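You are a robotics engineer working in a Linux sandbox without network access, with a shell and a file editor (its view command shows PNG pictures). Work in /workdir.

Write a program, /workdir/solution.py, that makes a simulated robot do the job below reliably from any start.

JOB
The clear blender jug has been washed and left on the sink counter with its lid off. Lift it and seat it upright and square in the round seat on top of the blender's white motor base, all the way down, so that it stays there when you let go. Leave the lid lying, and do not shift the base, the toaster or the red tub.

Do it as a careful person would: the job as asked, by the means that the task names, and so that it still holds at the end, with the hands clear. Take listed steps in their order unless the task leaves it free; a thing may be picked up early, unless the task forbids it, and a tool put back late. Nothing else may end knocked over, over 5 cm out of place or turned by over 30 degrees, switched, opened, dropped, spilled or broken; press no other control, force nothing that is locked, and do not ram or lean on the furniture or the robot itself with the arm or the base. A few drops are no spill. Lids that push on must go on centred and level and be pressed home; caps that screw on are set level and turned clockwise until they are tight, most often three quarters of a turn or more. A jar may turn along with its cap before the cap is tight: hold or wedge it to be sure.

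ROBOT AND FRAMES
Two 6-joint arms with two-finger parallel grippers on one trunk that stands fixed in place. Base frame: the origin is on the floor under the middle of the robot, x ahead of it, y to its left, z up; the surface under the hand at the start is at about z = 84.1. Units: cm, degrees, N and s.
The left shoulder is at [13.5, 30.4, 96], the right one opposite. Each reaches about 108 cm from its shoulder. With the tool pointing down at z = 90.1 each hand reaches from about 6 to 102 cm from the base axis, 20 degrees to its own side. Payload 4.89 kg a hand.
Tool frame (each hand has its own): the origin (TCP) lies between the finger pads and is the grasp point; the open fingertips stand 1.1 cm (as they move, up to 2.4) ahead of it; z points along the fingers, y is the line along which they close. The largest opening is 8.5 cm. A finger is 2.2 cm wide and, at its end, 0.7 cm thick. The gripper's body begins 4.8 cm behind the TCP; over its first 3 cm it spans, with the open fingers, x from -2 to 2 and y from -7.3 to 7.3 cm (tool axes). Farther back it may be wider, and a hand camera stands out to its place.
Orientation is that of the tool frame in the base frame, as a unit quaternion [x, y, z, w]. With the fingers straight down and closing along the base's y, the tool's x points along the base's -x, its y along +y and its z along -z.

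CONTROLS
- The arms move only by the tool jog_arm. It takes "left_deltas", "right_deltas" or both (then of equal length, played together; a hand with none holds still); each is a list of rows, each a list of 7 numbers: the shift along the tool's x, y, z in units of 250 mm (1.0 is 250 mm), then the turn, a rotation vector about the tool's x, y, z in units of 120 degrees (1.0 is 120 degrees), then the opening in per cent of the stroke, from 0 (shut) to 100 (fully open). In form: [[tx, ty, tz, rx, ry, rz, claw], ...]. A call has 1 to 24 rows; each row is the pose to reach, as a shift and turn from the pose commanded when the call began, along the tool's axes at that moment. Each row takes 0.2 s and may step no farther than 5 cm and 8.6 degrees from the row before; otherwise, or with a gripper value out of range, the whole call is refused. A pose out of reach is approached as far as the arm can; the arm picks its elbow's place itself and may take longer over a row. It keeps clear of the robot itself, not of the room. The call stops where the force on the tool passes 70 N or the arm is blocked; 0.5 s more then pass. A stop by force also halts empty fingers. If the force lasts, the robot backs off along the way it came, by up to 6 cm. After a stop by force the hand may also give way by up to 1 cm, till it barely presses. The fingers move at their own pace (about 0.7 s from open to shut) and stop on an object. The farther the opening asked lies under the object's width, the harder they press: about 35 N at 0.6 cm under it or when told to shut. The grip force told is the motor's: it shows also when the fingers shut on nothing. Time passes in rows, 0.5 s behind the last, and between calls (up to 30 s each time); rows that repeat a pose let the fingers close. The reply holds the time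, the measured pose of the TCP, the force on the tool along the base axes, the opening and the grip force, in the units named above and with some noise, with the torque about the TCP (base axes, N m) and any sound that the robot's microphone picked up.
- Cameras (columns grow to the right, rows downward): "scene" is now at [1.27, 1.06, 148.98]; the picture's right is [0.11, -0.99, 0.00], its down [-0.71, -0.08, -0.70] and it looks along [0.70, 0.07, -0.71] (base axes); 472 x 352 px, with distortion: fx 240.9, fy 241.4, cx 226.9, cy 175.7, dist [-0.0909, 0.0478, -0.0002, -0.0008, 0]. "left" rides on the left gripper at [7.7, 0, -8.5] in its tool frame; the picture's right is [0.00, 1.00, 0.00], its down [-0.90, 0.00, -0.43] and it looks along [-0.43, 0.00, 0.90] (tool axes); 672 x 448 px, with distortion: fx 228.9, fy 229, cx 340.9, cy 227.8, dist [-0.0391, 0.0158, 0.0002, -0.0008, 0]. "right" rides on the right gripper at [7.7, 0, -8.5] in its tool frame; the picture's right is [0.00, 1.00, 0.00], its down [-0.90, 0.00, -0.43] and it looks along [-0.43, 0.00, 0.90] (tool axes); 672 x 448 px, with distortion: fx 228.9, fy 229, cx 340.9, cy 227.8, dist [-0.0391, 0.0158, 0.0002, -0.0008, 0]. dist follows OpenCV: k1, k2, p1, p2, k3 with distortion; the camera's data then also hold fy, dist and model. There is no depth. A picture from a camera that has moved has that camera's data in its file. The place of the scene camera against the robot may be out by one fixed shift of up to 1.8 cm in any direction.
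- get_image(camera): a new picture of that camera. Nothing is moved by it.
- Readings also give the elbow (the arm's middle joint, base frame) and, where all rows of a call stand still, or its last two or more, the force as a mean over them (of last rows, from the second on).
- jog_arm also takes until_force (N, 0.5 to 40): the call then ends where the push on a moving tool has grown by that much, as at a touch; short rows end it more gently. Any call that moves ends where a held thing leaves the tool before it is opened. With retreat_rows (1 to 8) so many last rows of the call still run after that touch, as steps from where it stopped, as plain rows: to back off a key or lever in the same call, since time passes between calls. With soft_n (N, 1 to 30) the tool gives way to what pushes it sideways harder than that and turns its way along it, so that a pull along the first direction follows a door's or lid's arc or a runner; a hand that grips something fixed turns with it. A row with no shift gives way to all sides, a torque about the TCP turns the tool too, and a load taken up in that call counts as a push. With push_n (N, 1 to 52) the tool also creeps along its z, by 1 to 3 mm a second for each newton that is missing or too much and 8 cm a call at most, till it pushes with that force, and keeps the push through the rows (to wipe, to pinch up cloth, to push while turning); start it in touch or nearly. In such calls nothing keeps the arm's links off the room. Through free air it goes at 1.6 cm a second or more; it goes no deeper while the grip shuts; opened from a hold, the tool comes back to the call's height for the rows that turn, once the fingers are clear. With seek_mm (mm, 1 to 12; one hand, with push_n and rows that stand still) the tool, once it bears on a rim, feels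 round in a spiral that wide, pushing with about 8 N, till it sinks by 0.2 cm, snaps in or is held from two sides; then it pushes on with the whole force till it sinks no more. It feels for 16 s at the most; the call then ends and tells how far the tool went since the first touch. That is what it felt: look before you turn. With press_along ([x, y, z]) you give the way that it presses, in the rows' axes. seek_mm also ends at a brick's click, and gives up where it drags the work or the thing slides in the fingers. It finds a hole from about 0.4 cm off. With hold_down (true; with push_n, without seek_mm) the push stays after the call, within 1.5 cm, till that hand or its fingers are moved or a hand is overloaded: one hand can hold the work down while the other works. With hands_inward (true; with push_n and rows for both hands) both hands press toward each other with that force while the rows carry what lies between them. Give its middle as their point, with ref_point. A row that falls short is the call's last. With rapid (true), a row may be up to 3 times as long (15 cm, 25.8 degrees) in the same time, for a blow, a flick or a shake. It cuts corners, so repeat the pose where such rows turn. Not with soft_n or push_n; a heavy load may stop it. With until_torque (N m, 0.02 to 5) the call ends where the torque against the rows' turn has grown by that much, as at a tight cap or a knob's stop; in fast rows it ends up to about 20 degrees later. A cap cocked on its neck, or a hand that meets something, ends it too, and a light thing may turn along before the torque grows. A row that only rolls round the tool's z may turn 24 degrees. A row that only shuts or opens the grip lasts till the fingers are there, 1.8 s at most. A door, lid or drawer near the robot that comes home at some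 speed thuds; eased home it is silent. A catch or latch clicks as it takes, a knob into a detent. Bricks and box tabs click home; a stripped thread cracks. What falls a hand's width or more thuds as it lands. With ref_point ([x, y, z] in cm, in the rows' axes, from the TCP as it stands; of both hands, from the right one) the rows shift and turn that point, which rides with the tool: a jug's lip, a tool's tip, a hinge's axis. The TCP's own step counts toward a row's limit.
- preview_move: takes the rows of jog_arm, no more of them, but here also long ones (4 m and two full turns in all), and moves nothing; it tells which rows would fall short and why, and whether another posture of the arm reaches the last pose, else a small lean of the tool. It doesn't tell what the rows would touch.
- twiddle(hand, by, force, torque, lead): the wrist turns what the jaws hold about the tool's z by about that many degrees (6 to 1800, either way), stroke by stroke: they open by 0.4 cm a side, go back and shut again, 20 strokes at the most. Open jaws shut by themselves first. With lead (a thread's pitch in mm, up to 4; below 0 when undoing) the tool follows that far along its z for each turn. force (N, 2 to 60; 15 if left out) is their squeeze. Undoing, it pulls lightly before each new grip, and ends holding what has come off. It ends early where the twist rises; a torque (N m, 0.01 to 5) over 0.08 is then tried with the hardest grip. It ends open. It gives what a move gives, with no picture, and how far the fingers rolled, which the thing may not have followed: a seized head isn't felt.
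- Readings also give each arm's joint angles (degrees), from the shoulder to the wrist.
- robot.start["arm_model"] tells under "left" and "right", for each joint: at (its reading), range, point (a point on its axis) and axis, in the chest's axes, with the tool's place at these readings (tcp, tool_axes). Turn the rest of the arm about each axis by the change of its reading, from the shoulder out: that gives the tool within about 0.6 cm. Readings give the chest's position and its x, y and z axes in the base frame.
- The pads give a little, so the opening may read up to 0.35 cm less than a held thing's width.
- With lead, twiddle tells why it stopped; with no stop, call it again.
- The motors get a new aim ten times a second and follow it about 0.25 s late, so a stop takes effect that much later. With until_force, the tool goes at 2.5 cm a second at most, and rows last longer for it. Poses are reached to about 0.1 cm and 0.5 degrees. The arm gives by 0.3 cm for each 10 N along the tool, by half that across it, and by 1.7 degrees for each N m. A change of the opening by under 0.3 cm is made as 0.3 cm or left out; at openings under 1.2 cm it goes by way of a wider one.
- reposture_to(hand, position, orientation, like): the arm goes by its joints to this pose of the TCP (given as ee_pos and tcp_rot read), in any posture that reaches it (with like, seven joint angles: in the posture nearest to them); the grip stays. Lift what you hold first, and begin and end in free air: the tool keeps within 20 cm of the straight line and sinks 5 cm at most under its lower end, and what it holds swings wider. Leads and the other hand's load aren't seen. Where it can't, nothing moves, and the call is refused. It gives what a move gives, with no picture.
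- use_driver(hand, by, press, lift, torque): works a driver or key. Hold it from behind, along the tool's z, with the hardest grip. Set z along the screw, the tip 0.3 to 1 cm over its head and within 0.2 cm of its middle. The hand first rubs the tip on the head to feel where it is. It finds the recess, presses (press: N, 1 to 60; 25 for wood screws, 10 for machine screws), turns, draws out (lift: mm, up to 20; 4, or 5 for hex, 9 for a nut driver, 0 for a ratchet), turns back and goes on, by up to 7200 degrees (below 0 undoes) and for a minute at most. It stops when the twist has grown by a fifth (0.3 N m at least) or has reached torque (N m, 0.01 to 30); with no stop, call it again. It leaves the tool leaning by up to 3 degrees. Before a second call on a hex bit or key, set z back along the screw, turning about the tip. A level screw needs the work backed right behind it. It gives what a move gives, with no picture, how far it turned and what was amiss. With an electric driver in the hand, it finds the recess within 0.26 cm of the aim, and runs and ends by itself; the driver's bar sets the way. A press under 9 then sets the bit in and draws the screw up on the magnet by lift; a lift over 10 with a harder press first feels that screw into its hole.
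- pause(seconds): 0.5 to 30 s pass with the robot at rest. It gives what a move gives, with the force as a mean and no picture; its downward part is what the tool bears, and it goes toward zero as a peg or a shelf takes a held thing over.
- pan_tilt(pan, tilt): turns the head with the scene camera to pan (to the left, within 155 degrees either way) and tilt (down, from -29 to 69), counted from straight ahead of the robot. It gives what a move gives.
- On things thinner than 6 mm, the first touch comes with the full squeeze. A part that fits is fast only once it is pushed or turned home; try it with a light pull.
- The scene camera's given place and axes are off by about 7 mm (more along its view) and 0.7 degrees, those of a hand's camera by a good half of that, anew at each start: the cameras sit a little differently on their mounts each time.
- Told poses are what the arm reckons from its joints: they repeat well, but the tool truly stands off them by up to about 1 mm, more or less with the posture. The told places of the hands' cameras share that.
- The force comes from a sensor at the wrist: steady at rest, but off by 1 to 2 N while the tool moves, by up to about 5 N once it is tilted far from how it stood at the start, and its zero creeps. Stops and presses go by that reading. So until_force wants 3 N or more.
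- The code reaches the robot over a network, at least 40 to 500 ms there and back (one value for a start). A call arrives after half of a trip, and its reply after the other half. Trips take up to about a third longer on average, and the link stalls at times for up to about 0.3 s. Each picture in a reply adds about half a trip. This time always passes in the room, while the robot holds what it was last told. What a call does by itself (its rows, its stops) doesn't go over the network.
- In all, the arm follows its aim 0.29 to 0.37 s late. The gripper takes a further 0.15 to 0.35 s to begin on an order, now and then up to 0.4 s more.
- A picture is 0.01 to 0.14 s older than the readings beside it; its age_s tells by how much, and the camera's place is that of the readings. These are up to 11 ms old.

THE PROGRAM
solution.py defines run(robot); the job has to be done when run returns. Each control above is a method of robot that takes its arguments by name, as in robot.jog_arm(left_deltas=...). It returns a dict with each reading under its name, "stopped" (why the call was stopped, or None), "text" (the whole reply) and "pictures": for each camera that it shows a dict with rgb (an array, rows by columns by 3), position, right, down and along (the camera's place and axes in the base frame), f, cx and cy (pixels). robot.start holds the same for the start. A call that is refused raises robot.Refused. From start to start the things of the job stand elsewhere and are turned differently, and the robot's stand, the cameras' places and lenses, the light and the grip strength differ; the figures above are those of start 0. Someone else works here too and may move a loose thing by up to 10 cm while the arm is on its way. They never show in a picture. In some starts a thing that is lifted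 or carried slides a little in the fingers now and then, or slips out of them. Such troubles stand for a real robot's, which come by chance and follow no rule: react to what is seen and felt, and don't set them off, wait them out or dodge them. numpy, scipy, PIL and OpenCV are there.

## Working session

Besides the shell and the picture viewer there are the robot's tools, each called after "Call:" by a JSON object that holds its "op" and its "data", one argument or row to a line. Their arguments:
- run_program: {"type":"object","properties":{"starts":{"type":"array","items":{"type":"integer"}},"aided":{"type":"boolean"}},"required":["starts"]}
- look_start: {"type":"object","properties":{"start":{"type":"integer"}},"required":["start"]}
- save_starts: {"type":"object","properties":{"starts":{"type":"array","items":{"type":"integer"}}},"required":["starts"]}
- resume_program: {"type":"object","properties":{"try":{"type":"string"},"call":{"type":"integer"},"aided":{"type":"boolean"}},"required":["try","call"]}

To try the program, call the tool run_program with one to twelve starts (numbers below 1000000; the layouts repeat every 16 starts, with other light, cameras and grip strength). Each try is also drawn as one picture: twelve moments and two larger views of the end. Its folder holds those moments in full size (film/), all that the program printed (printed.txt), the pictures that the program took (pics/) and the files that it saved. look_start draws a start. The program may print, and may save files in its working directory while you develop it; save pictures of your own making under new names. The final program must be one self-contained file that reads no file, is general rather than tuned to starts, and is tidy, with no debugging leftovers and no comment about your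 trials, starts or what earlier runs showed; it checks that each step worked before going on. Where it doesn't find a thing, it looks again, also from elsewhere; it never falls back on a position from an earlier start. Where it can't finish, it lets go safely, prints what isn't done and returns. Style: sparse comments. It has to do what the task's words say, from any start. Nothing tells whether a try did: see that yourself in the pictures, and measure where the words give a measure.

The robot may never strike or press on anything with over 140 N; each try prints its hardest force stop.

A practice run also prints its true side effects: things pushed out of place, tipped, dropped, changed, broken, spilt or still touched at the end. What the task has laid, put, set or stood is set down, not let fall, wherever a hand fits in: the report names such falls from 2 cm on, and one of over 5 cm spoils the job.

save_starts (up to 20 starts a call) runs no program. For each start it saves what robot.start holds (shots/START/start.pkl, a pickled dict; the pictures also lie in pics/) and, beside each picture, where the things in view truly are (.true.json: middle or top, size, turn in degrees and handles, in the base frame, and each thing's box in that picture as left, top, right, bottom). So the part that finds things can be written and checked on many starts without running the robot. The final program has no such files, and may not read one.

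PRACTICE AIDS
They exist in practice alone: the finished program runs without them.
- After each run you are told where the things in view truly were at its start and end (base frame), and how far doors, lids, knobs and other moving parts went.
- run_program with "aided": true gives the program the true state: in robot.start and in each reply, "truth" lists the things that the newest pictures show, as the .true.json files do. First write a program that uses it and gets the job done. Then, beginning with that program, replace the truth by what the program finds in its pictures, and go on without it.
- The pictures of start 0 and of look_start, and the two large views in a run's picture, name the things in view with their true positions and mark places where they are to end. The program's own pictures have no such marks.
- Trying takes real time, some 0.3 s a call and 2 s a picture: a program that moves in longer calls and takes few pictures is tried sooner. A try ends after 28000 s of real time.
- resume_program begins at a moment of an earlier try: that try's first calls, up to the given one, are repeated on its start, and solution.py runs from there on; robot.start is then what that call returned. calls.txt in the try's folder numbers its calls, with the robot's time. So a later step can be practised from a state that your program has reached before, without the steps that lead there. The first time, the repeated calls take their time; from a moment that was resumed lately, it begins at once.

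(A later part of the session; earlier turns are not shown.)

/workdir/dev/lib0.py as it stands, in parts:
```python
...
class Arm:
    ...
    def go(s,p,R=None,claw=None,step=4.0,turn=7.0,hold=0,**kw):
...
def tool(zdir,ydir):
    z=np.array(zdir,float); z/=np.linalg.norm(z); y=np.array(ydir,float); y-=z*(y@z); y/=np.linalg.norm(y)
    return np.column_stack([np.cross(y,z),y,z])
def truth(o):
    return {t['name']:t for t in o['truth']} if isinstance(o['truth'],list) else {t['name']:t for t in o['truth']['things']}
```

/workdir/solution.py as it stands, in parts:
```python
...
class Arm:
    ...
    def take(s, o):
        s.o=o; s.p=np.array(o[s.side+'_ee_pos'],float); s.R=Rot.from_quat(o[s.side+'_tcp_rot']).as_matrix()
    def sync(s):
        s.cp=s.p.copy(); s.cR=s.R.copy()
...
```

View /workdir/dev/m.png

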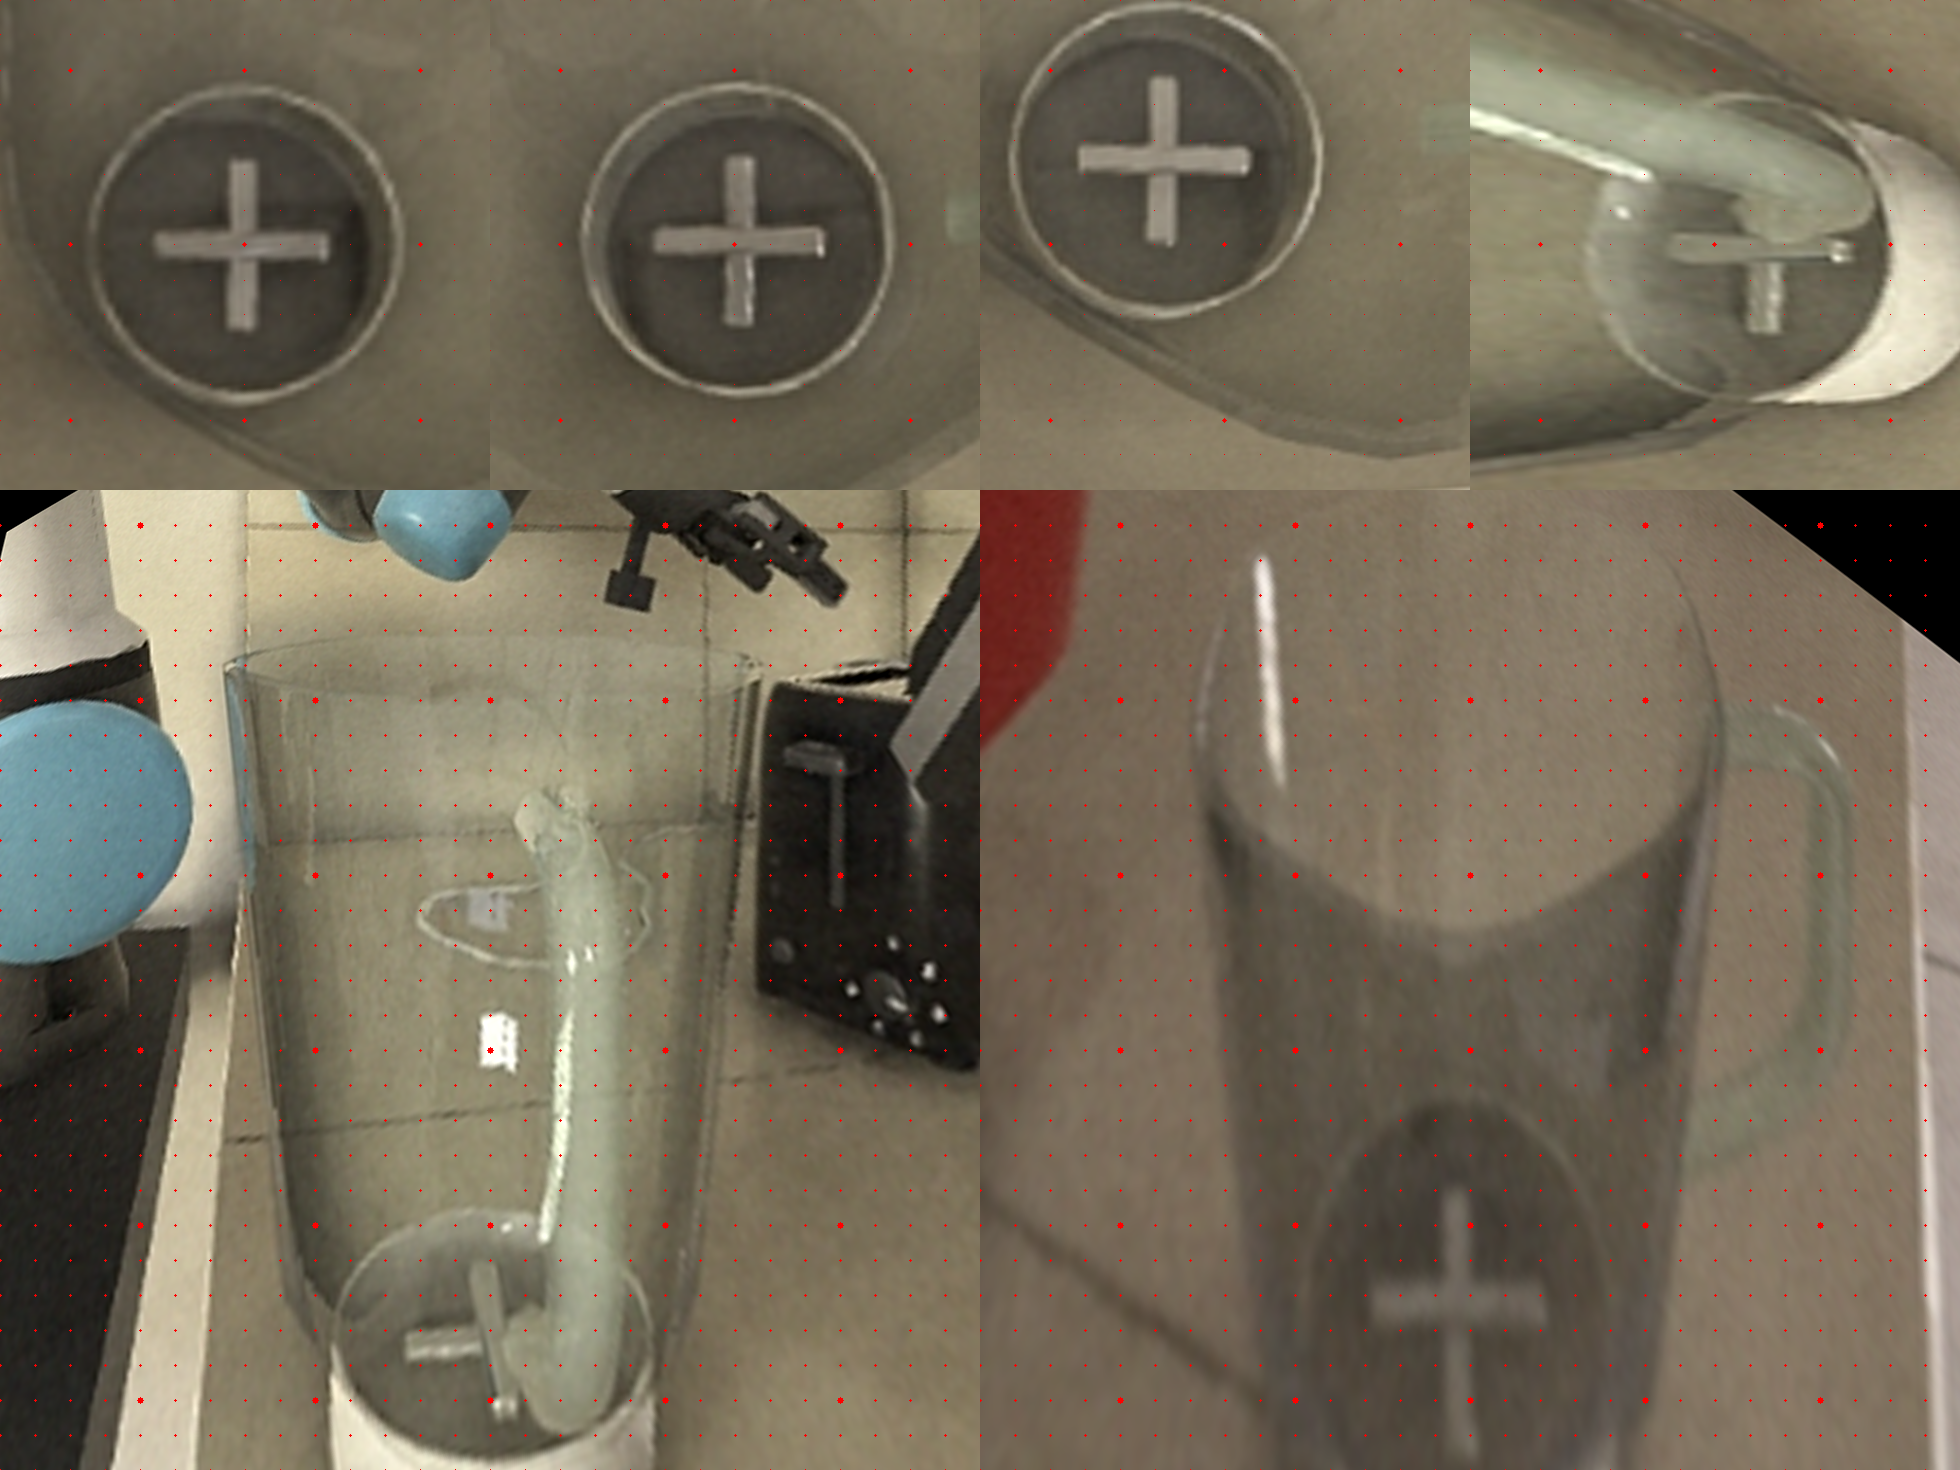

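```bash
cd /workdir; cat > dev/kin.py <<'E'
import numpy as np, pickle
from scipy.spatial.transform import Rotation as Rot
class Kin:
    def __init__(s,st,side):
        m=st['arm_model'][side]; k=[i for i,a in enumerate(m['axis']) if np.linalg.norm(a)>.5]
        s.k=k; s.q0=np.array(m['at'])[k]; s.rng=np.array(m['range'])[k]
        s.pt=np.array(m['point'])[k]+st['chest position']; s.ax=np.array(m['axis'])[k]; s.ax/=np.linalg.norm(s.ax,axis=1,keepdims=True)
        s.tcp=np.array(m['tcp'])+st['chest position']; s.R0=Rot.from_matrix(np.array(m['tool_axes']).T).as_matrix()
    def fk(s,q):
        R=np.eye(3); t=np.zeros(3); P=[];A=[]
        for p,a,d in zip(s.pt,s.ax,np.radians(q-s.q0)):
            P.append(R@p+t); A.append(R@a)
            r=Rot.from_rotvec(a*d).as_matrix(); t=t+R@(p-r@p); R=R@r
        return R@s.tcp+t,R@s.R0,np.array(P),np.array(A)
    def ik(s,p,R,q,it=60):
        q=np.array(q,float)
        for _ in range(it):
            t,Q,P,A=s.fk(q)
            e=np.r_[p-t,30*Rot.from_matrix(R@Q.T).as_rotvec()]
            if np.linalg.norm(e)<.02: break
            J=np.vstack([np.cross(A,t-P).T,30*A.T])
            d=np.degrees(np.linalg.solve(J.T@J+1.0*np.eye(6),J.T@e)); d*=min(1,15/np.abs(d).max())
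            q=np.clip(q+d,s.rng[:,0],s.rng[:,1])
        return q,np.linalg.norm(e),P
def grasp(axis,rimz,phi,alpha,sign,depth=2.2,taper=4.6):
    u=np.array([np.cos(np.radians(phi)),np.sin(np.radians(phi)),0]); t=np.array([-u[1],u[0],0]); b=np.radians(taper)
    n=u*np.cos(b)-np.array([0,0,np.sin(b)]); dn=-u*np.sin(b)-np.array([0,0,np.cos(b)])
    a=np.radians(alpha); z=dn*np.cos(a)+t*np.sin(a); y=sign*n
    p=np.array([axis[0],axis[1],rimz])+6.85*u+depth*dn
    return p,np.column_stack([np.cross(y,z),y,z])
if __name__=='__main__':
    st=pickle.load(open('shots/0/start.pkl','rb')); K=Kin(st,'left')
    for seat in [(90.9,61.5),(70.9,46.5)]:
        print(seat)
        for phi in [150,180,200,220,240,270]:
            for al in [0,15,30,45]:
                al=al if phi>=190 else -al
                p,R=grasp(seat,99.1+21.5+1.5,phi,al,1)
                q,e,P=K.ik(p,R,K.q0)
                print(phi,al,'err %.1f'%e,q.round(0),'wrist1',P[3].round(0),'wall gap %.1f'%(seat[1]+14.5-P[2:,1].max()))
E
python3 dev/kin.py
```

```text
(90.9, 61.5)
150 0 err 34.9 [-27.  71.   2.  32.  86.  34.] wrist1 [ 76.  76. 121.] wall gap -0.4
150 -15 err 0.0 [-24.  43.  27.  85.  95.  36.] wrist1 [ 66.  68. 141.] wall gap 8.0
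150 -30 err 0.0 [-21.  34.  48. 109. 105.  37.] wrist1 [ 65.  64. 136.] wall gap 12.2
150 -45 err 0.0 [-18.  31.  62. 131. 115.  35.] wrist1 [ 64.  60. 131.] wall gap 15.7
180 0 err 10.2 [-24.  59.   2.  54.  88.  66.] wrist1 [ 71.  70. 137.] wall gap 5.7
180 -15 err 0.0 [-20.  47.  19.  75. 103.  70.] wrist1 [ 69.  64. 142.] wall gap 12.2
180 -30 err 0.0 [-16.  42.  32.  87. 118.  72.] wrist1 [ 70.  59. 139.] wall gap 17.0
180 -45 err 0.0 [-12.  40.  42.  98. 133.  74.] wrist1 [ 71.  55. 134.] wall gap 21.2
200 0 err 8.4 [-22.  58.   2.  56.  90.  88.] wrist1 [ 71.  68. 138.] wall gap 8.4
200 15 err 0.0 [-27.  52.   6.  61.  75.  83.] wrist1 [ 66.  71. 143.] wall gap 4.7
200 30 err 0.0 [-31.  48.  17.  63.  60.  77.] wrist1 [ 64.  76. 141.] wall gap 0.2
200 45 err 0.0 [-34.  47.  23.  60.  46.  70.] wrist1 [ 62.  80. 139.] wall gap -3.7
220 0 err 16.1 [-20.  62.   2.  51.  91. 110.] wrist1 [ 75.  66. 133.] wall gap 9.9
220 15 err 0.0 [-24.  44.  24.  76.  77. 106.] wrist1 [ 66.  68. 142.] wall gap 7.7
220 30 err 0.0 [-29.  36.  41.  88.  62. 103.] wrist1 [ 62.  72. 139.] wall gap 4.2
220 45 err 0.0 [-33.  33.  53.  97.  46. 100.] wrist1 [ 59.  75. 135.] wall gap 1.1
240 0 err 61.9 [-18.  90.   2.   0.  93. 132.] wrist1 [84. 67. 98.] wall gap 8.9
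240 15 err 0.0 [-22.  44.  25.  82.  81. 129.] wrist1 [ 67.  65. 141.] wall gap 10.5
240 30 err 0.0 [-25.  33.  49. 103.  68. 128.] wrist1 [ 62.  68. 137.] wall gap 8.2
240 45 err 0.0 [-29.  28.  64. 123.  55. 129.] wrist1 [ 58.  70. 132.] wall gap 5.9
270 0 err 100.7 [ -10.  112.    2.  -66.  119. -175.] wrist1 [80. 55. 64.] wall gap 20.9
270 15 err 2.2 [-18.  57.   2.  73.  90. 162.] wrist1 [ 72.  62. 139.] wall gap 13.6
270 30 err 0.0 [-19.  36.  46. 112.  84. 161.] wrist1 [ 66.  62. 136.] wall gap 13.7
270 45 err 0.0 [-21.  30.  64. 138.  79. 162.] wrist1 [ 63.  63. 130.] wall gap 13.2
(70.9, 46.5)
150 0 err 0.0 [-22.  11.  71.  84.  86.  38.] wrist1 [ 49.  59. 144.] wall gap 2.2
150 -15 err 0.0 [-18.   5.  81. 101.  97.  42.] wrist1 [ 47.  54. 141.] wall gap 6.5
150 -30 err 0.0 [-13.   2.  90. 117. 109.  44.] wrist1 [ 46.  51. 137.] wall gap 10.5
150 -45 err 0.0 [ -8.   2.  99. 135. 121.  44.] wrist1 [ 45.  47. 131.] wall gap 13.9
180 0 err 0.0 [-18.   8.  74.  87.  89.  72.] wrist1 [ 49.  55. 143.] wall gap 5.6
180 -15 err 0.0 [-12.   8.  77.  92. 104.  78.] wrist1 [ 50.  51. 142.] wall gap 10.4
180 -30 err 0.0 [ -6.   9.  79.  96. 119.  83.] wrist1 [ 51.  46. 139.] wall gap 15.0
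180 -45 err 0.0 [ -1.  10.  82.  98. 135.  89.] wrist1 [ 53.  42. 136.] wall gap 19.1
200 0 err 0.0 [-15.   9.  74.  87.  90.  95.] wrist1 [ 50.  53. 143.] wall gap 7.8
200 15 err 0.0 [-22.   6.  77.  88.  75.  88.] wrist1 [ 47.  58. 142.] wall gap 3.5
200 30 err 0.0 [-28.   5.  81.  86.  60.  81.] wrist1 [ 44.  62. 141.] wall gap -0.5
200 45 err 0.0 [-33.   5.  85.  81.  45.  71.] wrist1 [ 42.  65. 138.] wall gap -4.0
220 0 err 0.0 [-12.  11.  71.  86.  92. 118.] wrist1 [ 52.  51. 143.] wall gap 9.7
220 15 err 0.0 [-18.   5.  80.  95.  78. 112.] wrist1 [ 47.  55. 141.] wall gap 6.2
220 30 err 0.0 [-25.   1.  89. 103.  62. 107.] wrist1 [ 43.  58. 139.] wall gap 3.1
220 45 err 0.0 [-30.  -2.  97. 110.  47. 103.] wrist1 [ 39.  60. 135.] wall gap 0.5
240 0 err 0.0 [-10.  14.  66.  84.  94. 140.] wrist1 [ 55.  50. 144.] wall gap 11.2
240 15 err 0.0 [-14.   6.  80. 100.  83. 136.] wrist1 [ 49.  52. 141.] wall gap 8.9
240 30 err 0.0 [-19.   0.  92. 116.  71. 134.] wrist1 [ 43.  54. 137.] wall gap 6.7
240 45 err 0.0 [-24.  -3. 103. 133.  57. 134.] wrist1 [ 39.  56. 132.] wall gap 4.8
270 0 err 7.0 [  -8.   21.   57.   78.   95. -175.] wrist1 [ 59.  49. 144.] wall gap 12.0
270 15 err 0.0 [ -9.  12.  74. 101.  92. 170.] wrist1 [ 53.  49. 141.] wall gap 12.1
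270 30 err 0.0 [-11.   5.  89. 124.  89. 169.] wrist1 [ 48.  49. 136.] wall gap 11.9
270 45 err 0.0 [-12.   1. 102. 148.  85. 168.] wrist1 [ 44.  49. 130.] wall gap 11.6
```

View /workdir/runs/002_start0/film.png

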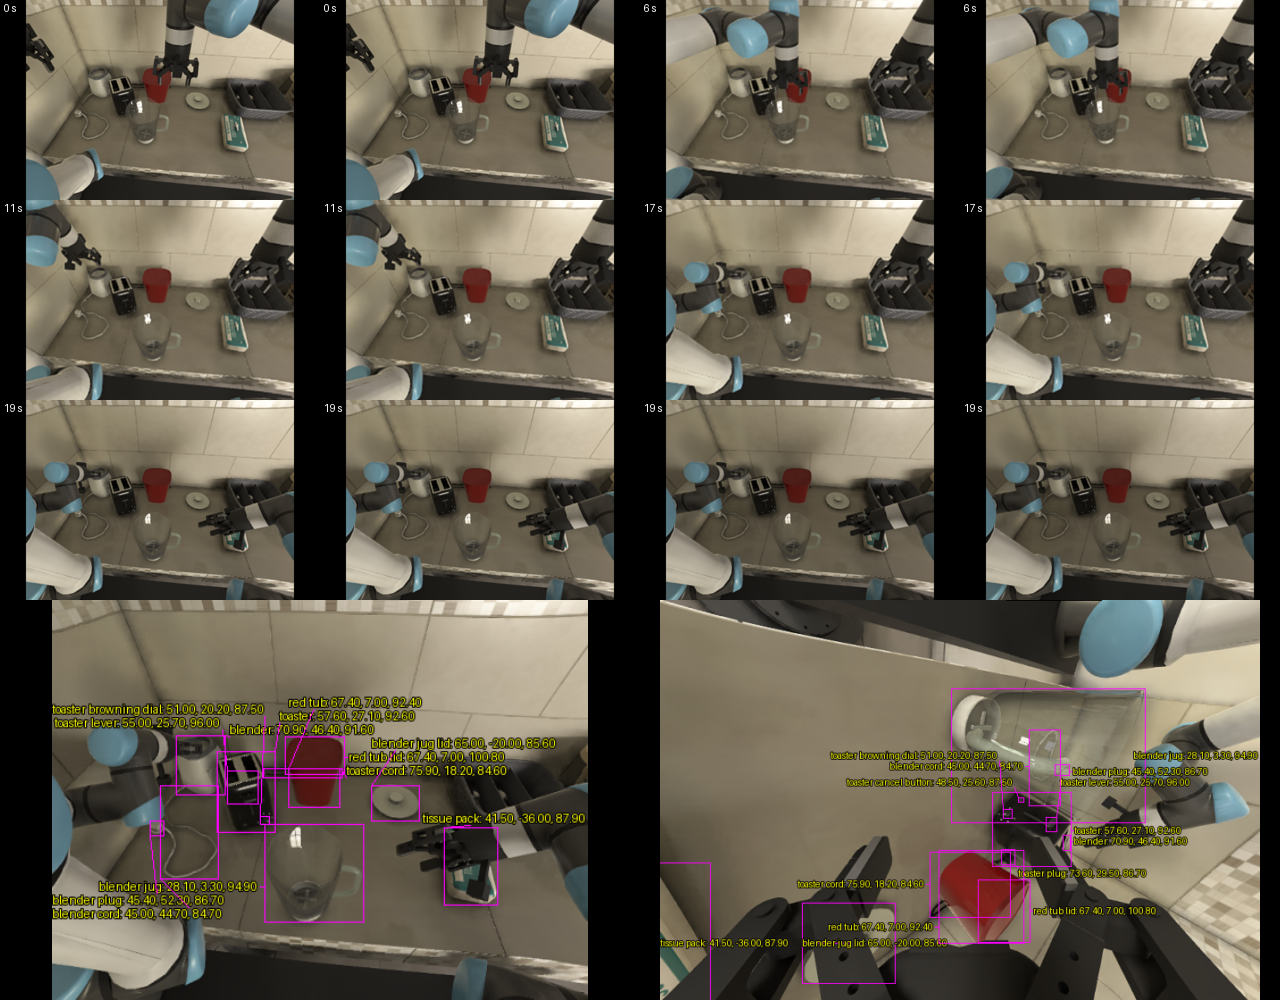

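```bash
cd /workdir; (cat dev/lib0.py; sed -n '/^class Kin/,/^if __name__/p' dev/kin.py | head -n -1) > dev/lib1.py; cat dev/lib1.py > solution.py; cat >> solution.py <<'E'
def run(robot):
    L=Arm(robot,'left'); R=Arm(robot,'right')
    shots=[]
    def snap(cam):
        o=robot.get_image(camera=cam); shots.append((cam,o['pictures'][cam],truth(o),dict(L.o))); return o
    def jug(cam='left'):
        j=truth(snap(cam))['blender jug']; y=np.radians(j['yaw'])
        return np.array(j['centre'][:2])-2.45*np.array([np.cos(y),np.sin(y)]),j
    c,j=jug()
    R.go([35,-25,122])
    R.go([c[0]-2,c[1]-34,100],tool([0.1,0.9,-0.45],[-1,0,0]))
    for k,(al,dphi,depth) in enumerate([(-25,-80,2.2),(0,-80,2.2),(-25,-60,3.0),(-15,-90,1.6)]):
        phi=j['yaw']+dphi
        p,Q=grasp(c,105.6,phi,al,-1,depth)
        L.go([p[0],p[1],120],Q,claw=50)
        L.go(p-Q[:,2]*7,Q); robot.pause(seconds=1.5)
        c,j=jug(); phi=j['yaw']+dphi
        p,Q=grasp(c,105.6,phi,al,-1,depth)
        L.go(p-Q[:,2]*7,Q); c,j=jug()
        L.go(p,Q,step=2); f0=robot.pause(seconds=0.5); print('before',j,f0['left_force'],f0['left_torque'])
        L.go(p,Q,claw=0,hold=4); o=robot.pause(seconds=0.5); print('shut',jug()[1],o['left_grip_width'],o['left_gripper_force'],o['left_force'],o['left_torque'],o['left_ee_pos'],p)
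        L.go(p+[0,0,3],Q,step=1); o=robot.pause(seconds=0.5); print('up',jug()[1],o['left_grip_width'],o['left_gripper_force'],o['left_force'],o['left_torque'],o['left_ee_pos'])
        snap('right')
        o=robot.pause(seconds=5); print('up5',jug()[1],o['left_grip_width'])
        o=L.go(p+[0,0,-1],Q,step=1,until_force=6); print('down',jug()[1],o['left_ee_pos'],o['left_force'])
        L.go(L.cp,claw=50,hold=4)
        L.go(L.cp-Q[:,2]*7); c,j=jug(); print('left',j)
    pickle.dump(shots,open('shots.pkl','wb'))
E
```

```text
(no output)
```

Call:
{"op": "run_program", "data": {
  "starts": [0],
  "aided": true
}}

```text
start 0: the program ran to its end; ended at 118 s after 91 calls; force stops 0; side effects: none; picture: runs/003_start0/film.png
truly, at the start (base frame, cm): blender jug middle [36.4, 8.2, 94.9], turned -95.0 degrees; blender seat top [70.9, 46.5, 97.6], turned -25.0 degrees; red tub lid middle [67.4, 7.0, 100.8], turned 0.0 degrees; toaster lever middle [55.0, 25.7, 96.0], slid to -0.0 (shut 0.0, open 6.8); toaster browning dial middle [51.0, 20.2, 87.5], turned to 100.0 degrees (shut 0.0, open 250.0); blender plug middle [45.4, 52.3, 86.7], turned -9.0 degrees; red tub middle [67.4, 7.0, 92.4], turned 0.0 degrees; blender cord middle [45.0, 44.7, 84.7]; toaster cancel button middle [48.5, 25.6, 87.5], slid to -0.0 (shut 0.0, open 0.2); toaster middle [57.6, 27.1, 92.6], turned -62.0 degrees
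truly, at the end (base frame, cm): blender jug middle [34.5, 9.7, 94.9], turned -78.0 degrees; tissue pack middle [41.5, -36.0, 87.9], turned -8.0 degrees; blender jug lid middle [65.0, -20.0, 85.6], turned 0.0 degrees; toaster browning dial middle [51.0, 20.2, 87.5], turned to 100.0 degrees (shut 0.0, open 250.0); toaster lever middle [55.0, 25.7, 96.0], slid to -0.0 (shut 0.0, open 6.8); toaster cancel button middle [48.5, 25.6, 87.5], slid to -0.0 (shut 0.0, open 0.2); toaster middle [57.6, 27.1, 92.6], turned -62.0 degrees; red tub lid middle [67.4, 7.0, 100.8], turned 0.0 degrees; red tub middle [67.4, 7.0, 92.4], turned 0.0 degrees
truly, parts that move: toaster lever slides from 0 (shut) to 68 (open) mm: -0 at the start, -0 to -0 on the way, -0 at the end; toaster browning dial turns from 0 (shut) to 250 (open) degrees: 100 at the start, 100 to 100 on the way, 100 at the end; toaster cancel button slides from 0 (shut) to 2 (open) mm: -0 at the start, -0 to -0 on the way, -0 at the end
'centre': [35.4, 9.4, 94.9], 'size': [19.0, 14.1, 21.5], 'yaw': -81.0, 'tilt': 0, 'foot_top_z': [84.1, 105.6]} [0.3, 0.5, 0.6] [-0.11, 0.11, 0.09]
shut {'name': 'blender jug', 'centre': [35.5, 9.5, 94.9], 'size': [19.0, 14.1, 21.5], 'yaw': -80.0, 'tilt': 0, 'foot_top_z': [84.1, 105.8]} 0.79 34.9 [1.0, -1.5, 1.0] [-0.09, 0.03, -0.03] [29.95, 7.62, 102.67] [ 29.88026454   7.66040421 102.60966336]
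up {'name': 'blender jug', 'centre': [35.2, 9.7, 97.6], 'size': [19.0, 14.1, 21.5], 'yaw': -79.0, 'tilt': 2, 'foot_top_z': [86.6, 108.7]} 0.79 34.5 [0.0, 0.8, -7.2] [-0.32, 0.42, 0.07] [29.92, 7.65, 105.63]
up5 {'name': 'blender jug', 'centre': [35.2, 9.7, 97.6], 'size': [19.0, 14.1, 21.5], 'yaw': -79.0, 'tilt': 2, 'foot_top_z': [86.6, 108.7]} 0.79
STOP stopped in row 4 (left hand): the force on the tool changed by as much as was asked; the commanded pose now lies on the row's line, as far along as the tool got
down {'name': 'blender jug', 'centre': [35.2, 9.8, 95.0], 'size': [19.0, 14.1, 21.5], 'yaw': -78.0, 'tilt': 2, 'foot_top_z': [84.0, 106.1]} [29.9, 7.67, 102.97] [0.3, 0.0, -6.7]
left {'name': 'blender jug', 'centre': [34.8, 9.8, 94.9], 'size': [19.0, 14.1, 21.5], 'yaw': -78.0, 'tilt': 0, 'foot_top_z': [84.1, 105.6]}
before {'name': 'blender jug', 'centre': [34.8, 9.8, 94.9], 'size': [19.0, 14.1, 21.5], 'yaw': -78.0, 'tilt': 0, 'foot_top_z': [84.1, 105.6]} [-0.1, -0.2, -0.1] [0.02, 0.03, 0.04]
shut {'name': 'blender jug', 'centre': [34.8, 9.8, 94.9], 'size': [19.0, 14.1, 21.5], 'yaw': -78.0, 'tilt': 0, 'foot_top_z': [84.1, 105.6]} 0.36 31.9 [0.2, 0.1, 0.4] [0.0, -0.02, 0.1] [27.74, 10.84, 104.07] [ 27.71581951  10.79894541 104.00515379]
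up {'name': 'blender jug', 'centre': [34.6, 9.7, 97.7], 'size': [19.0, 14.1, 21.5], 'yaw': -78.0, 'tilt': 1, 'foot_top_z': [86.7, 108.7]} 0.36 32.4 [-0.2, 0.0, -7.4] [-0.02, 0.46, 0.01] [27.73, 10.76, 107.06]
up5 {'name': 'blender jug', 'centre': [34.6, 9.7, 97.7], 'size': [19.0, 14.1, 21.5], 'yaw': -78.0, 'tilt': 1, 'foot_top_z': [86.7, 108.7]} 0.4
STOP stopped in row 4 (left hand): the force on the tool changed by as much as was asked; the commanded pose now lies on the row's line, as far along as the tool got
down {'name': 'blender jug', 'centre': [34.7, 9.7, 94.9], 'size': [19.0, 14.1, 21.5], 'yaw': -78.0, 'tilt': 1, 'foot_top_z': [84.0, 105.8]} [27.79, 10.74, 104.25] [-0.3, 0.1, -6.6]
left {'name': 'blender jug', 'centre': [34.5, 9.7, 94.9], 'size': [19.0, 14.1, 21.5], 'yaw': -78.0, 'tilt': 0, 'foot_top_z': [84.1, 105.6]}
```

```bash
cd /workdir; sed -e "s/'name': 'blender jug', //; s/'size': \[19.0, 14.1, 21.5\], //; s/foot_top_z/z/" runs/003_start0/printed.txt | cut -c1-220; python3 - <<'E'
import pickle,cv2,numpy as np,glob
S=pickle.load(open('runs/003_start0/shots.pkl','rb'))
print([(i,s[0]) for i,s in enumerate(S)][:12])
ims=[S[i][1]['rgb'][...,::-1] for i in [2,4,5,12,13,29]]
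cv2.imwrite('dev/m.png',np.vstack([np.hstack(ims[i*3:i*3+3]) for i in range(2)]))
E
```

```text
before {'centre': [36.4, 8.2, 94.9], 'yaw': -95.0, 'tilt': 0, 'z': [84.1, 105.6]} [0.3, -0.6, -0.3] [0.08, 0.09, 0.05]
shut {'centre': [36.6, 8.4, 94.9], 'yaw': -93.0, 'tilt': 0, 'z': [84.1, 105.8]} 0.84 34.6 [1.3, -1.3, 0.2] [-0.01, 0.04, -0.08] [30.01, 9.99, 103.39] [ 29.96536412  10.05903773 103.40708647]
up {'centre': [35.7, 8.3, 97.4], 'yaw': -96.0, 'tilt': 5, 'z': [86.0, 108.7]} 0.84 35.0 [0.3, -0.2, -7.7] [0.07, 0.49, 0.02] [29.94, 10.06, 106.42]
up5 {'centre': [35.7, 8.3, 97.4], 'yaw': -96.0, 'tilt': 5, 'z': [86.0, 108.7]} 0.84
STOP stopped in row 4 (left hand): the force on the tool changed by as much as was asked; the commanded pose now lies on the row's line, as far along as the tool got
down {'centre': [36.0, 8.5, 95.2], 'yaw': -92.0, 'tilt': 3, 'z': [83.9, 106.4]} [29.94, 10.05, 104.17] [0.4, 0.2, -6.7]
left {'centre': [35.4, 8.6, 94.9], 'yaw': -90.0, 'tilt': 0, 'z': [84.1, 105.6]}
before {'centre': [35.4, 8.6, 94.9], 'yaw': -90.0, 'tilt': 0, 'z': [84.1, 105.6]} [-0.1, -0.2, 0.2] [0.03, -0.03, 0.03]
shut {'centre': [35.7, 9.5, 95.0], 'yaw': -80.0, 'tilt': 1, 'z': [84.0, 106.0]} 0.36 31.4 [1.2, -1.3, -0.1] [0.13, -0.15, -0.11] [28.9, 9.86, 103.45] [ 28.82782404   9.89114806 103.40708647]
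up {'centre': [35.5, 9.5, 97.7], 'yaw': -80.0, 'tilt': 2, 'z': [86.6, 108.8]} 0.36 32.1 [0.2, 0.0, -7.0] [-0.07, 0.46, 0.0] [28.78, 9.93, 106.38]
up5 {'centre': [35.5, 9.6, 97.7], 'yaw': -80.0, 'tilt': 2, 'z': [86.6, 108.8]} 0.36
STOP stopped in row 4 (left hand): the force on the tool changed by as much as was asked; the commanded pose now lies on the row's line, as far along as the tool got
down {'centre': [35.5, 9.6, 95.0], 'yaw': -80.0, 'tilt': 1, 'z': [84.0, 106.0]} [28.8, 9.9, 103.55] [0.4, 0.1, -5.4]
left {'centre': [35.4, 9.4, 94.9], 'yaw': -81.0, 'tilt': 0, 'z': [84.1, 105.6]}
before {'centre': [35.4, 9.4, 94.9], 'yaw': -81.0, 'tilt': 0, 'z': [84.1, 105.6]} [0.3, 0.5, 0.6] [-0.11, 0.11, 0.09]
shut {'centre': [35.5, 9.5, 94.9], 'yaw': -80.0, 'tilt': 0, 'z': [84.1, 105.8]} 0.79 34.9 [1.0, -1.5, 1.0] [-0.09, 0.03, -0.03] [29.95, 7.62, 102.67] [ 29.88026454   7.66040421 102.60966336]
up {'centre': [35.2, 9.7, 97.6], 'yaw': -79.0, 'tilt': 2, 'z': [86.6, 108.7]} 0.79 34.5 [0.0, 0.8, -7.2] [-0.32, 0.42, 0.07] [29.92, 7.65, 105.63]
up5 {'centre': [35.2, 9.7, 97.6], 'yaw': -79.0, 'tilt': 2, 'z': [86.6, 108.7]} 0.79
STOP stopped in row 4 (left hand): the force on the tool changed by as much as was asked; the commanded pose now lies on the row's line, as far along as the tool got
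down {'centre': [35.2, 9.8, 95.0], 'yaw': -78.0, 'tilt': 2, 'z': [84.0, 106.1]} [29.9, 7.67, 102.97] [0.3, 0.0, -6.7]
left {'centre': [34.8, 9.8, 94.9], 'yaw': -78.0, 'tilt': 0, 'z': [84.1, 105.6]}
before {'centre': [34.8, 9.8, 94.9], 'yaw': -78.0, 'tilt': 0, 'z': [84.1, 105.6]} [-0.1, -0.2, -0.1] [0.02, 0.03, 0.04]
shut {'centre': [34.8, 9.8, 94.9], 'yaw': -78.0, 'tilt': 0, 'z': [84.1, 105.6]} 0.36 31.9 [0.2, 0.1, 0.4] [0.0, -0.02, 0.1] [27.74, 10.84, 104.07] [ 27.71581951  10.79894541 104.00515379]
up {'centre': [34.6, 9.7, 97.7], 'yaw': -78.0, 'tilt': 1, 'z': [86.7, 108.7]} 0.36 32.4 [-0.2, 0.0, -7.4] [-0.02, 0.46, 0.01] [27.73, 10.76, 107.06]
up5 {'centre': [34.6, 9.7, 97.7], 'yaw': -78.0, 'tilt': 1, 'z': [86.7, 108.7]} 0.4
STOP stopped in row 4 (left hand): the force on the tool changed by as much as was asked; the commanded pose now lies on the row's line, as far along as the tool got
down {'centre': [34.7, 9.7, 94.9], 'yaw': -78.0, 'tilt': 1, 'z': [84.0, 105.8]} [27.79, 10.74, 104.25] [-0.3, 0.1, -6.6]
left {'centre': [34.5, 9.7, 94.9], 'yaw': -78.0, 'tilt': 0, 'z': [84.1, 105.6]}
[(0, 'left'), (1, 'left'), (2, 'left'), (3, 'left'), (4, 'left'), (5, 'right'), (6, 'left'), (7, 'left'), (8, 'left'), (9, 'left'), (10, 'left'), (11, 'left')]
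```

View /workdir/dev/m.png

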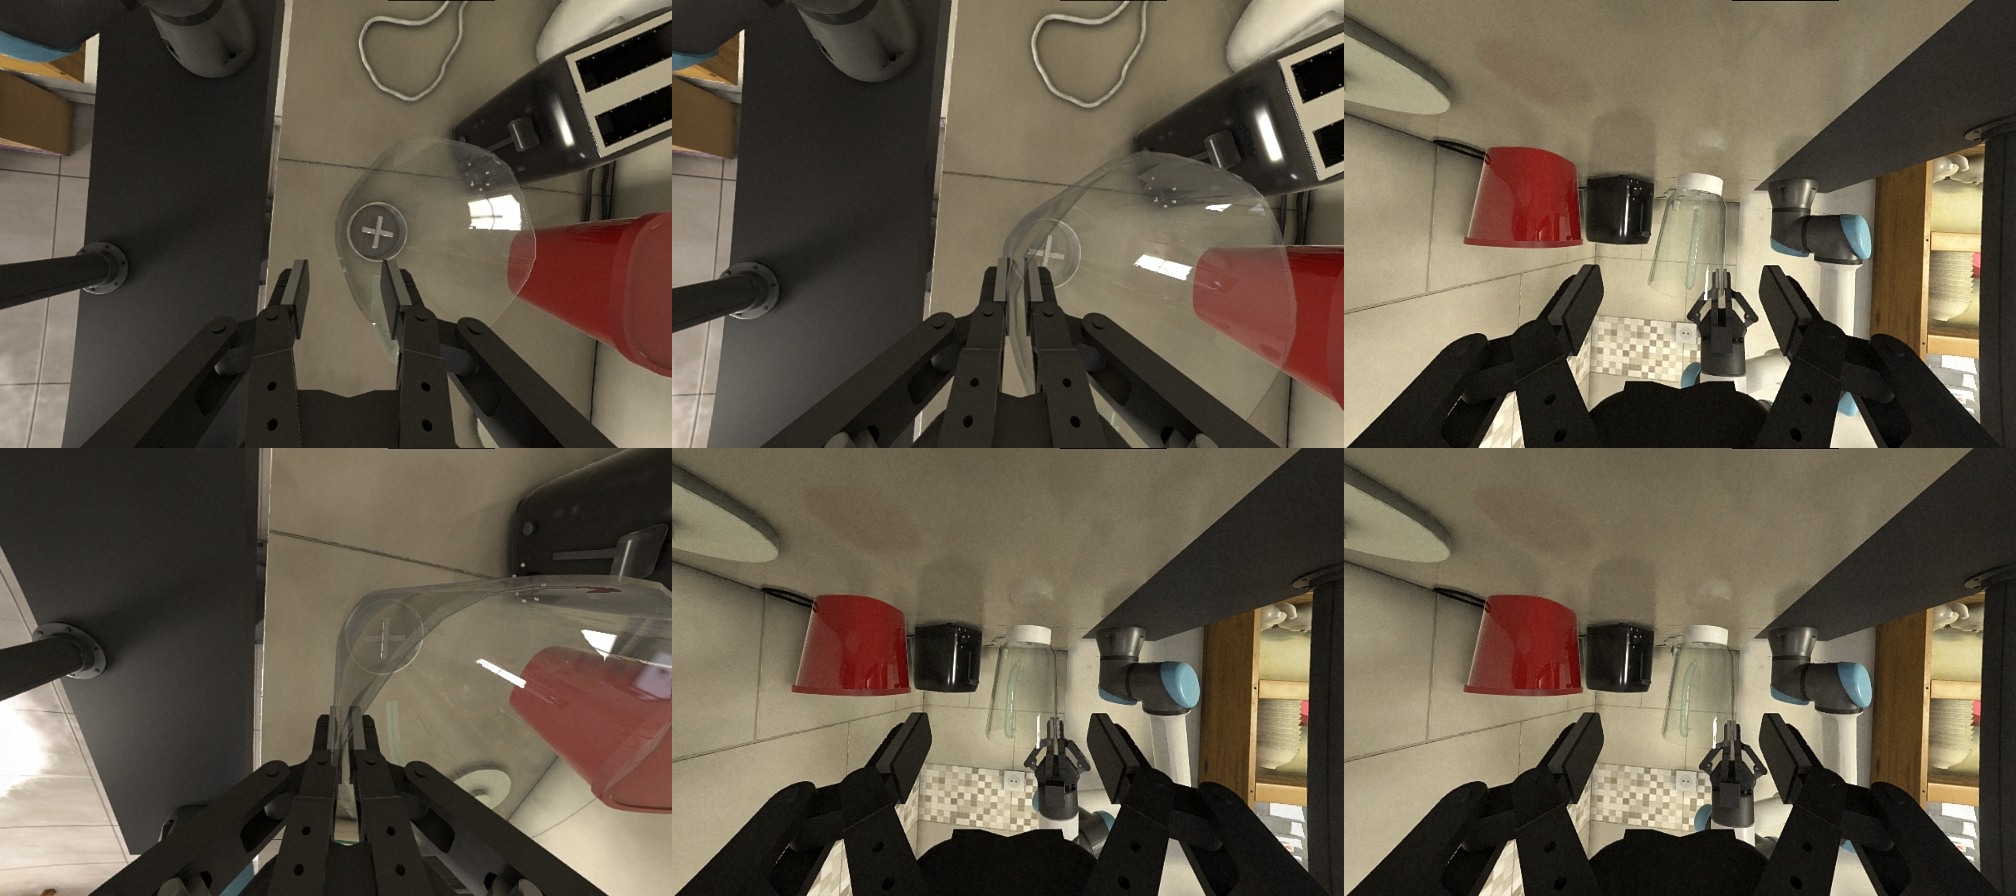

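```bash
cd /workdir; cat dev/lib1.py > solution.py; cat >> solution.py <<'E'
def run(robot):
    L=Arm(robot,'left'); R=Arm(robot,'right')
    def jug(cam='left'):
        j=truth(robot.get_image(camera=cam))['blender jug']; y=np.radians(j['yaw'])
        return np.array(j['centre'][:2])-2.45*np.array([np.cos(y),np.sin(y)]),j
    c,j=jug()
    R.go([35,-25,122])
    for k,dphi in enumerate([-40,-50,-60,-70,-100,-110,-120,-130,-140]):
        al=0; depth=1.6
        p,Q=grasp(c,105.6,j['yaw']+dphi,al,-1,depth)
        if k==0: L.go([p[0],p[1],120],Q,claw=50)
        L.go(p-Q[:,2]*7,Q); c,j0=jug()
        p,Q=grasp(c,105.6,j0['yaw']+dphi,al,-1,depth)
        L.go(p,Q,step=2)
        L.go(p,Q,claw=0,hold=4); o=L.go(p+[0,0,1.5],Q,step=1); c,j=jug()
        print(dphi,'facet',dphi-(j['yaw']-j0['yaw']),'tilt',j['tilt'],j['foot_top_z'],o['left_grip_width'],o['left_gripper_force'])
        L.go(p,Q,step=1)
        L.go(L.cp,claw=50,hold=4)
        L.go(L.cp-Q[:,2]*7); c,j=jug()
E
```

```text
(no output)
```

Call:
{"op": "run_program", "data": {
  "starts": [0],
  "aided": true
}}

```text
start 0: the program ran to its end; ended at 113 s after 93 calls; force stops 0; side effects: none; picture: runs/004_start0/film.png
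truly, at the start (base frame, cm): blender jug middle [36.4, 8.2, 94.9], turned -95.0 degrees; blender seat top [70.9, 46.5, 97.6], turned -25.0 degrees; red tub lid middle [67.4, 7.0, 100.8], turned 0.0 degrees; toaster lever middle [55.0, 25.7, 96.0], slid to -0.0 (shut 0.0, open 6.8); toaster browning dial middle [51.0, 20.2, 87.5], turned to 100.0 degrees (shut 0.0, open 250.0); blender plug middle [45.4, 52.3, 86.7], turned -9.0 degrees; red tub middle [67.4, 7.0, 92.4], turned 0.0 degrees; blender cord middle [45.0, 44.7, 84.7]; toaster cancel button middle [48.5, 25.6, 87.5], slid to -0.0 (shut 0.0, open 0.2); toaster middle [57.6, 27.1, 92.6], turned -62.0 degrees
truly, at the end (base frame, cm): blender jug middle [34.4, 10.0, 94.9], turned -83.0 degrees; blender seat top [70.9, 46.5, 97.6], turned -25.0 degrees; toaster lever middle [55.0, 25.7, 96.0], slid to -0.0 (shut 0.0, open 6.8); toaster cancel button middle [48.5, 25.6, 87.5], slid to -0.0 (shut 0.0, open 0.2); toaster browning dial middle [51.0, 20.2, 87.5], turned to 100.0 degrees (shut 0.0, open 250.0); toaster middle [57.6, 27.1, 92.6], turned -62.0 degrees; tissue pack middle [41.5, -36.0, 87.9], turned -8.0 degrees; red tub lid middle [67.4, 7.0, 100.8], turned 0.0 degrees; blender cord middle [45.0, 44.7, 84.7]; red tub middle [67.4, 7.0, 92.4], turned 0.0 degrees
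truly, parts that move: toaster lever slides from 0 (shut) to 68 (open) mm: -0 at the start, -0 to -0 on the way, -0 at the end; toaster browning dial turns from 0 (shut) to 250 (open) degrees: 100 at the start, 100 to 100 on the way, 100 at the end; toaster cancel button slides from 0 (shut) to 2 (open) mm: -0 at the start, -0 to -0 on the way, -0 at the end
-40 facet -46.0 tilt 2 [85.2, 107.6] 0.65 34.6
-50 facet -54.0 tilt 2 [85.2, 107.5] 0.36 31.4
-60 facet -54.0 tilt 2 [85.2, 107.3] 0.4 32.1
-70 facet -73.0 tilt 2 [85.1, 107.3] 0.76 34.5
-100 facet -97.0 tilt 2 [85.0, 107.3] 0.65 34.7
-110 facet -116.0 tilt 2 [85.1, 107.2] 0.68 34.8
-120 facet -126.0 tilt 2 [84.9, 107.2] 0.36 31.3
-130 facet -126.0 tilt 2 [85.0, 107.3] 0.36 32.1
-140 facet -141.0 tilt 2 [84.8, 107.1] 0.72 35.0
```

```bash
cd /workdir; cat > dev/aided1.py <<'E'
def smooth(L,p,R=None,claw=None,step=4.0,turn=7.0,**kw):
    p=np.array(p,float); R=L.cR if R is None else R
    if claw is not None: L.claw=claw
    d=L.cR.T@(p-L.cp); w=Rot.from_matrix(L.cR.T@R).as_rotvec()
    n=max(2,int(np.ceil(1.57*max(np.linalg.norm(d)/step,np.degrees(np.linalg.norm(w))/turn))))
    if n>24:
        smooth(L,(p+L.cp)/2,L.cR@Rot.from_rotvec(w/2).as_matrix(),step=step,turn=turn); return smooth(L,p,R,step=step,turn=turn)
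    s=(1-np.cos(np.pi*np.arange(1,n+1)/n))/2
    o=L.r.jog_arm(**{L.side+'_deltas':[[float(v) for v in [*(d*k/25),*(np.degrees(w)*k/120),L.claw]] for k in s]},**kw)
    L.take(o)
    if o['stopped']: print('STOP',o['stopped']); L.sync()
    else: L.cp=p; L.cR=R
    return o
def run(robot):
    L=Arm(robot,'left'); R=Arm(robot,'right')
    shots=[]
    def snap(tag,cam='left'):
        o=robot.get_image(camera=cam); shots.append((tag,o['pictures'][cam],truth(o),{k:v for k,v in L.o.items() if k.startswith('left')})); return truth(o)
    def jug(tag):
        j=snap(tag)['blender jug']; y=np.radians(j['yaw'])
        return np.array(j['centre'][:2])-2.3*np.array([np.cos(y),np.sin(y)]),j
    def rep(tag):
        o=robot.pause(seconds=0.5); L.take(o); j=snap(tag).get('blender jug',{})
        print(tag,o['time_s'],j.get('centre'),j.get('yaw'),j.get('tilt'),j.get('foot_top_z'),o['left_grip_width'],o['left_force'],o['left_torque'],o['left_ee_pos'])
    try:
        seat=np.array(truth(robot.start)['blender seat']['top'])
        c,j=jug('start')
        smooth(R,[30,-30,122])
        AL=-20; D=2.0; PH=165
        p,Q=grasp(seat,99.1+21.5+1,PH,AL,-1,D)
        mid=np.array([seat[0]-28,seat[1]-18,123])
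        smooth(L,mid,tool([0,0,-1],[0,1,0]),claw=0); snap('mid')
        smooth(L,mid+[5,5,0],Q); snap('mid2')
        smooth(L,p,Q); snap('seat'); print(L.o['left_joint angles'],L.p-p)
        smooth(L,mid,Q)
        rho=min([54,90,126,-54,-90],key=lambda r:abs((j['yaw']-r-200+180)%360-180))
        print('rho',rho,'phi',(j['yaw']-rho)%360)
        for dz in [14,7,7]:
            p,Q=grasp(c,105.6,j['yaw']-rho,AL,-1,D)
            smooth(L,p+[0,0,dz],Q,claw=50); c,j=jug('pre%d'%dz)
        p,Q=grasp(c,105.6,j['yaw']-rho,AL,-1,D)
        smooth(L,p,Q,step=2); rep('at')
        L.go(p,Q,claw=0,hold=4); rep('shut')
        smooth(L,p+[0,0,3],step=1); rep('up3')
        smooth(L,p+[0,0,19],step=3); rep('up19')
        p,Q=grasp(seat,99.1+21.5+1,PH,AL,-1,D)
        t=np.array([-np.sin(np.radians(PH)),np.cos(np.radians(PH)),0])
        Q=Rot.from_rotvec(t*np.radians(1.5)).as_matrix()@Q
        smooth(L,p+[-12,-4,2.5],Q); rep('near')
        smooth(L,p+[0,0,0.5],Q,step=2); rep('over')
        smooth(L,p+[0,0,-1],Q,step=1)
        L.go(p+[0,0,-4],Q,step=0.3,until_force=5); rep('touch')
        L.go(L.cp+[0,0,-0.3],Q,step=0.3); rep('more')
        snap('touch_scene','scene')
        L.go(L.cp,claw=30,hold=4); rep('open')
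        smooth(L,L.cp-Q[:,2]*7,step=2); rep('away')
    finally:
        pickle.dump(shots,open('shots.pkl','wb'))
E
cat dev/lib1.py dev/aided1.py > solution.py
```

```text
(no output)
```

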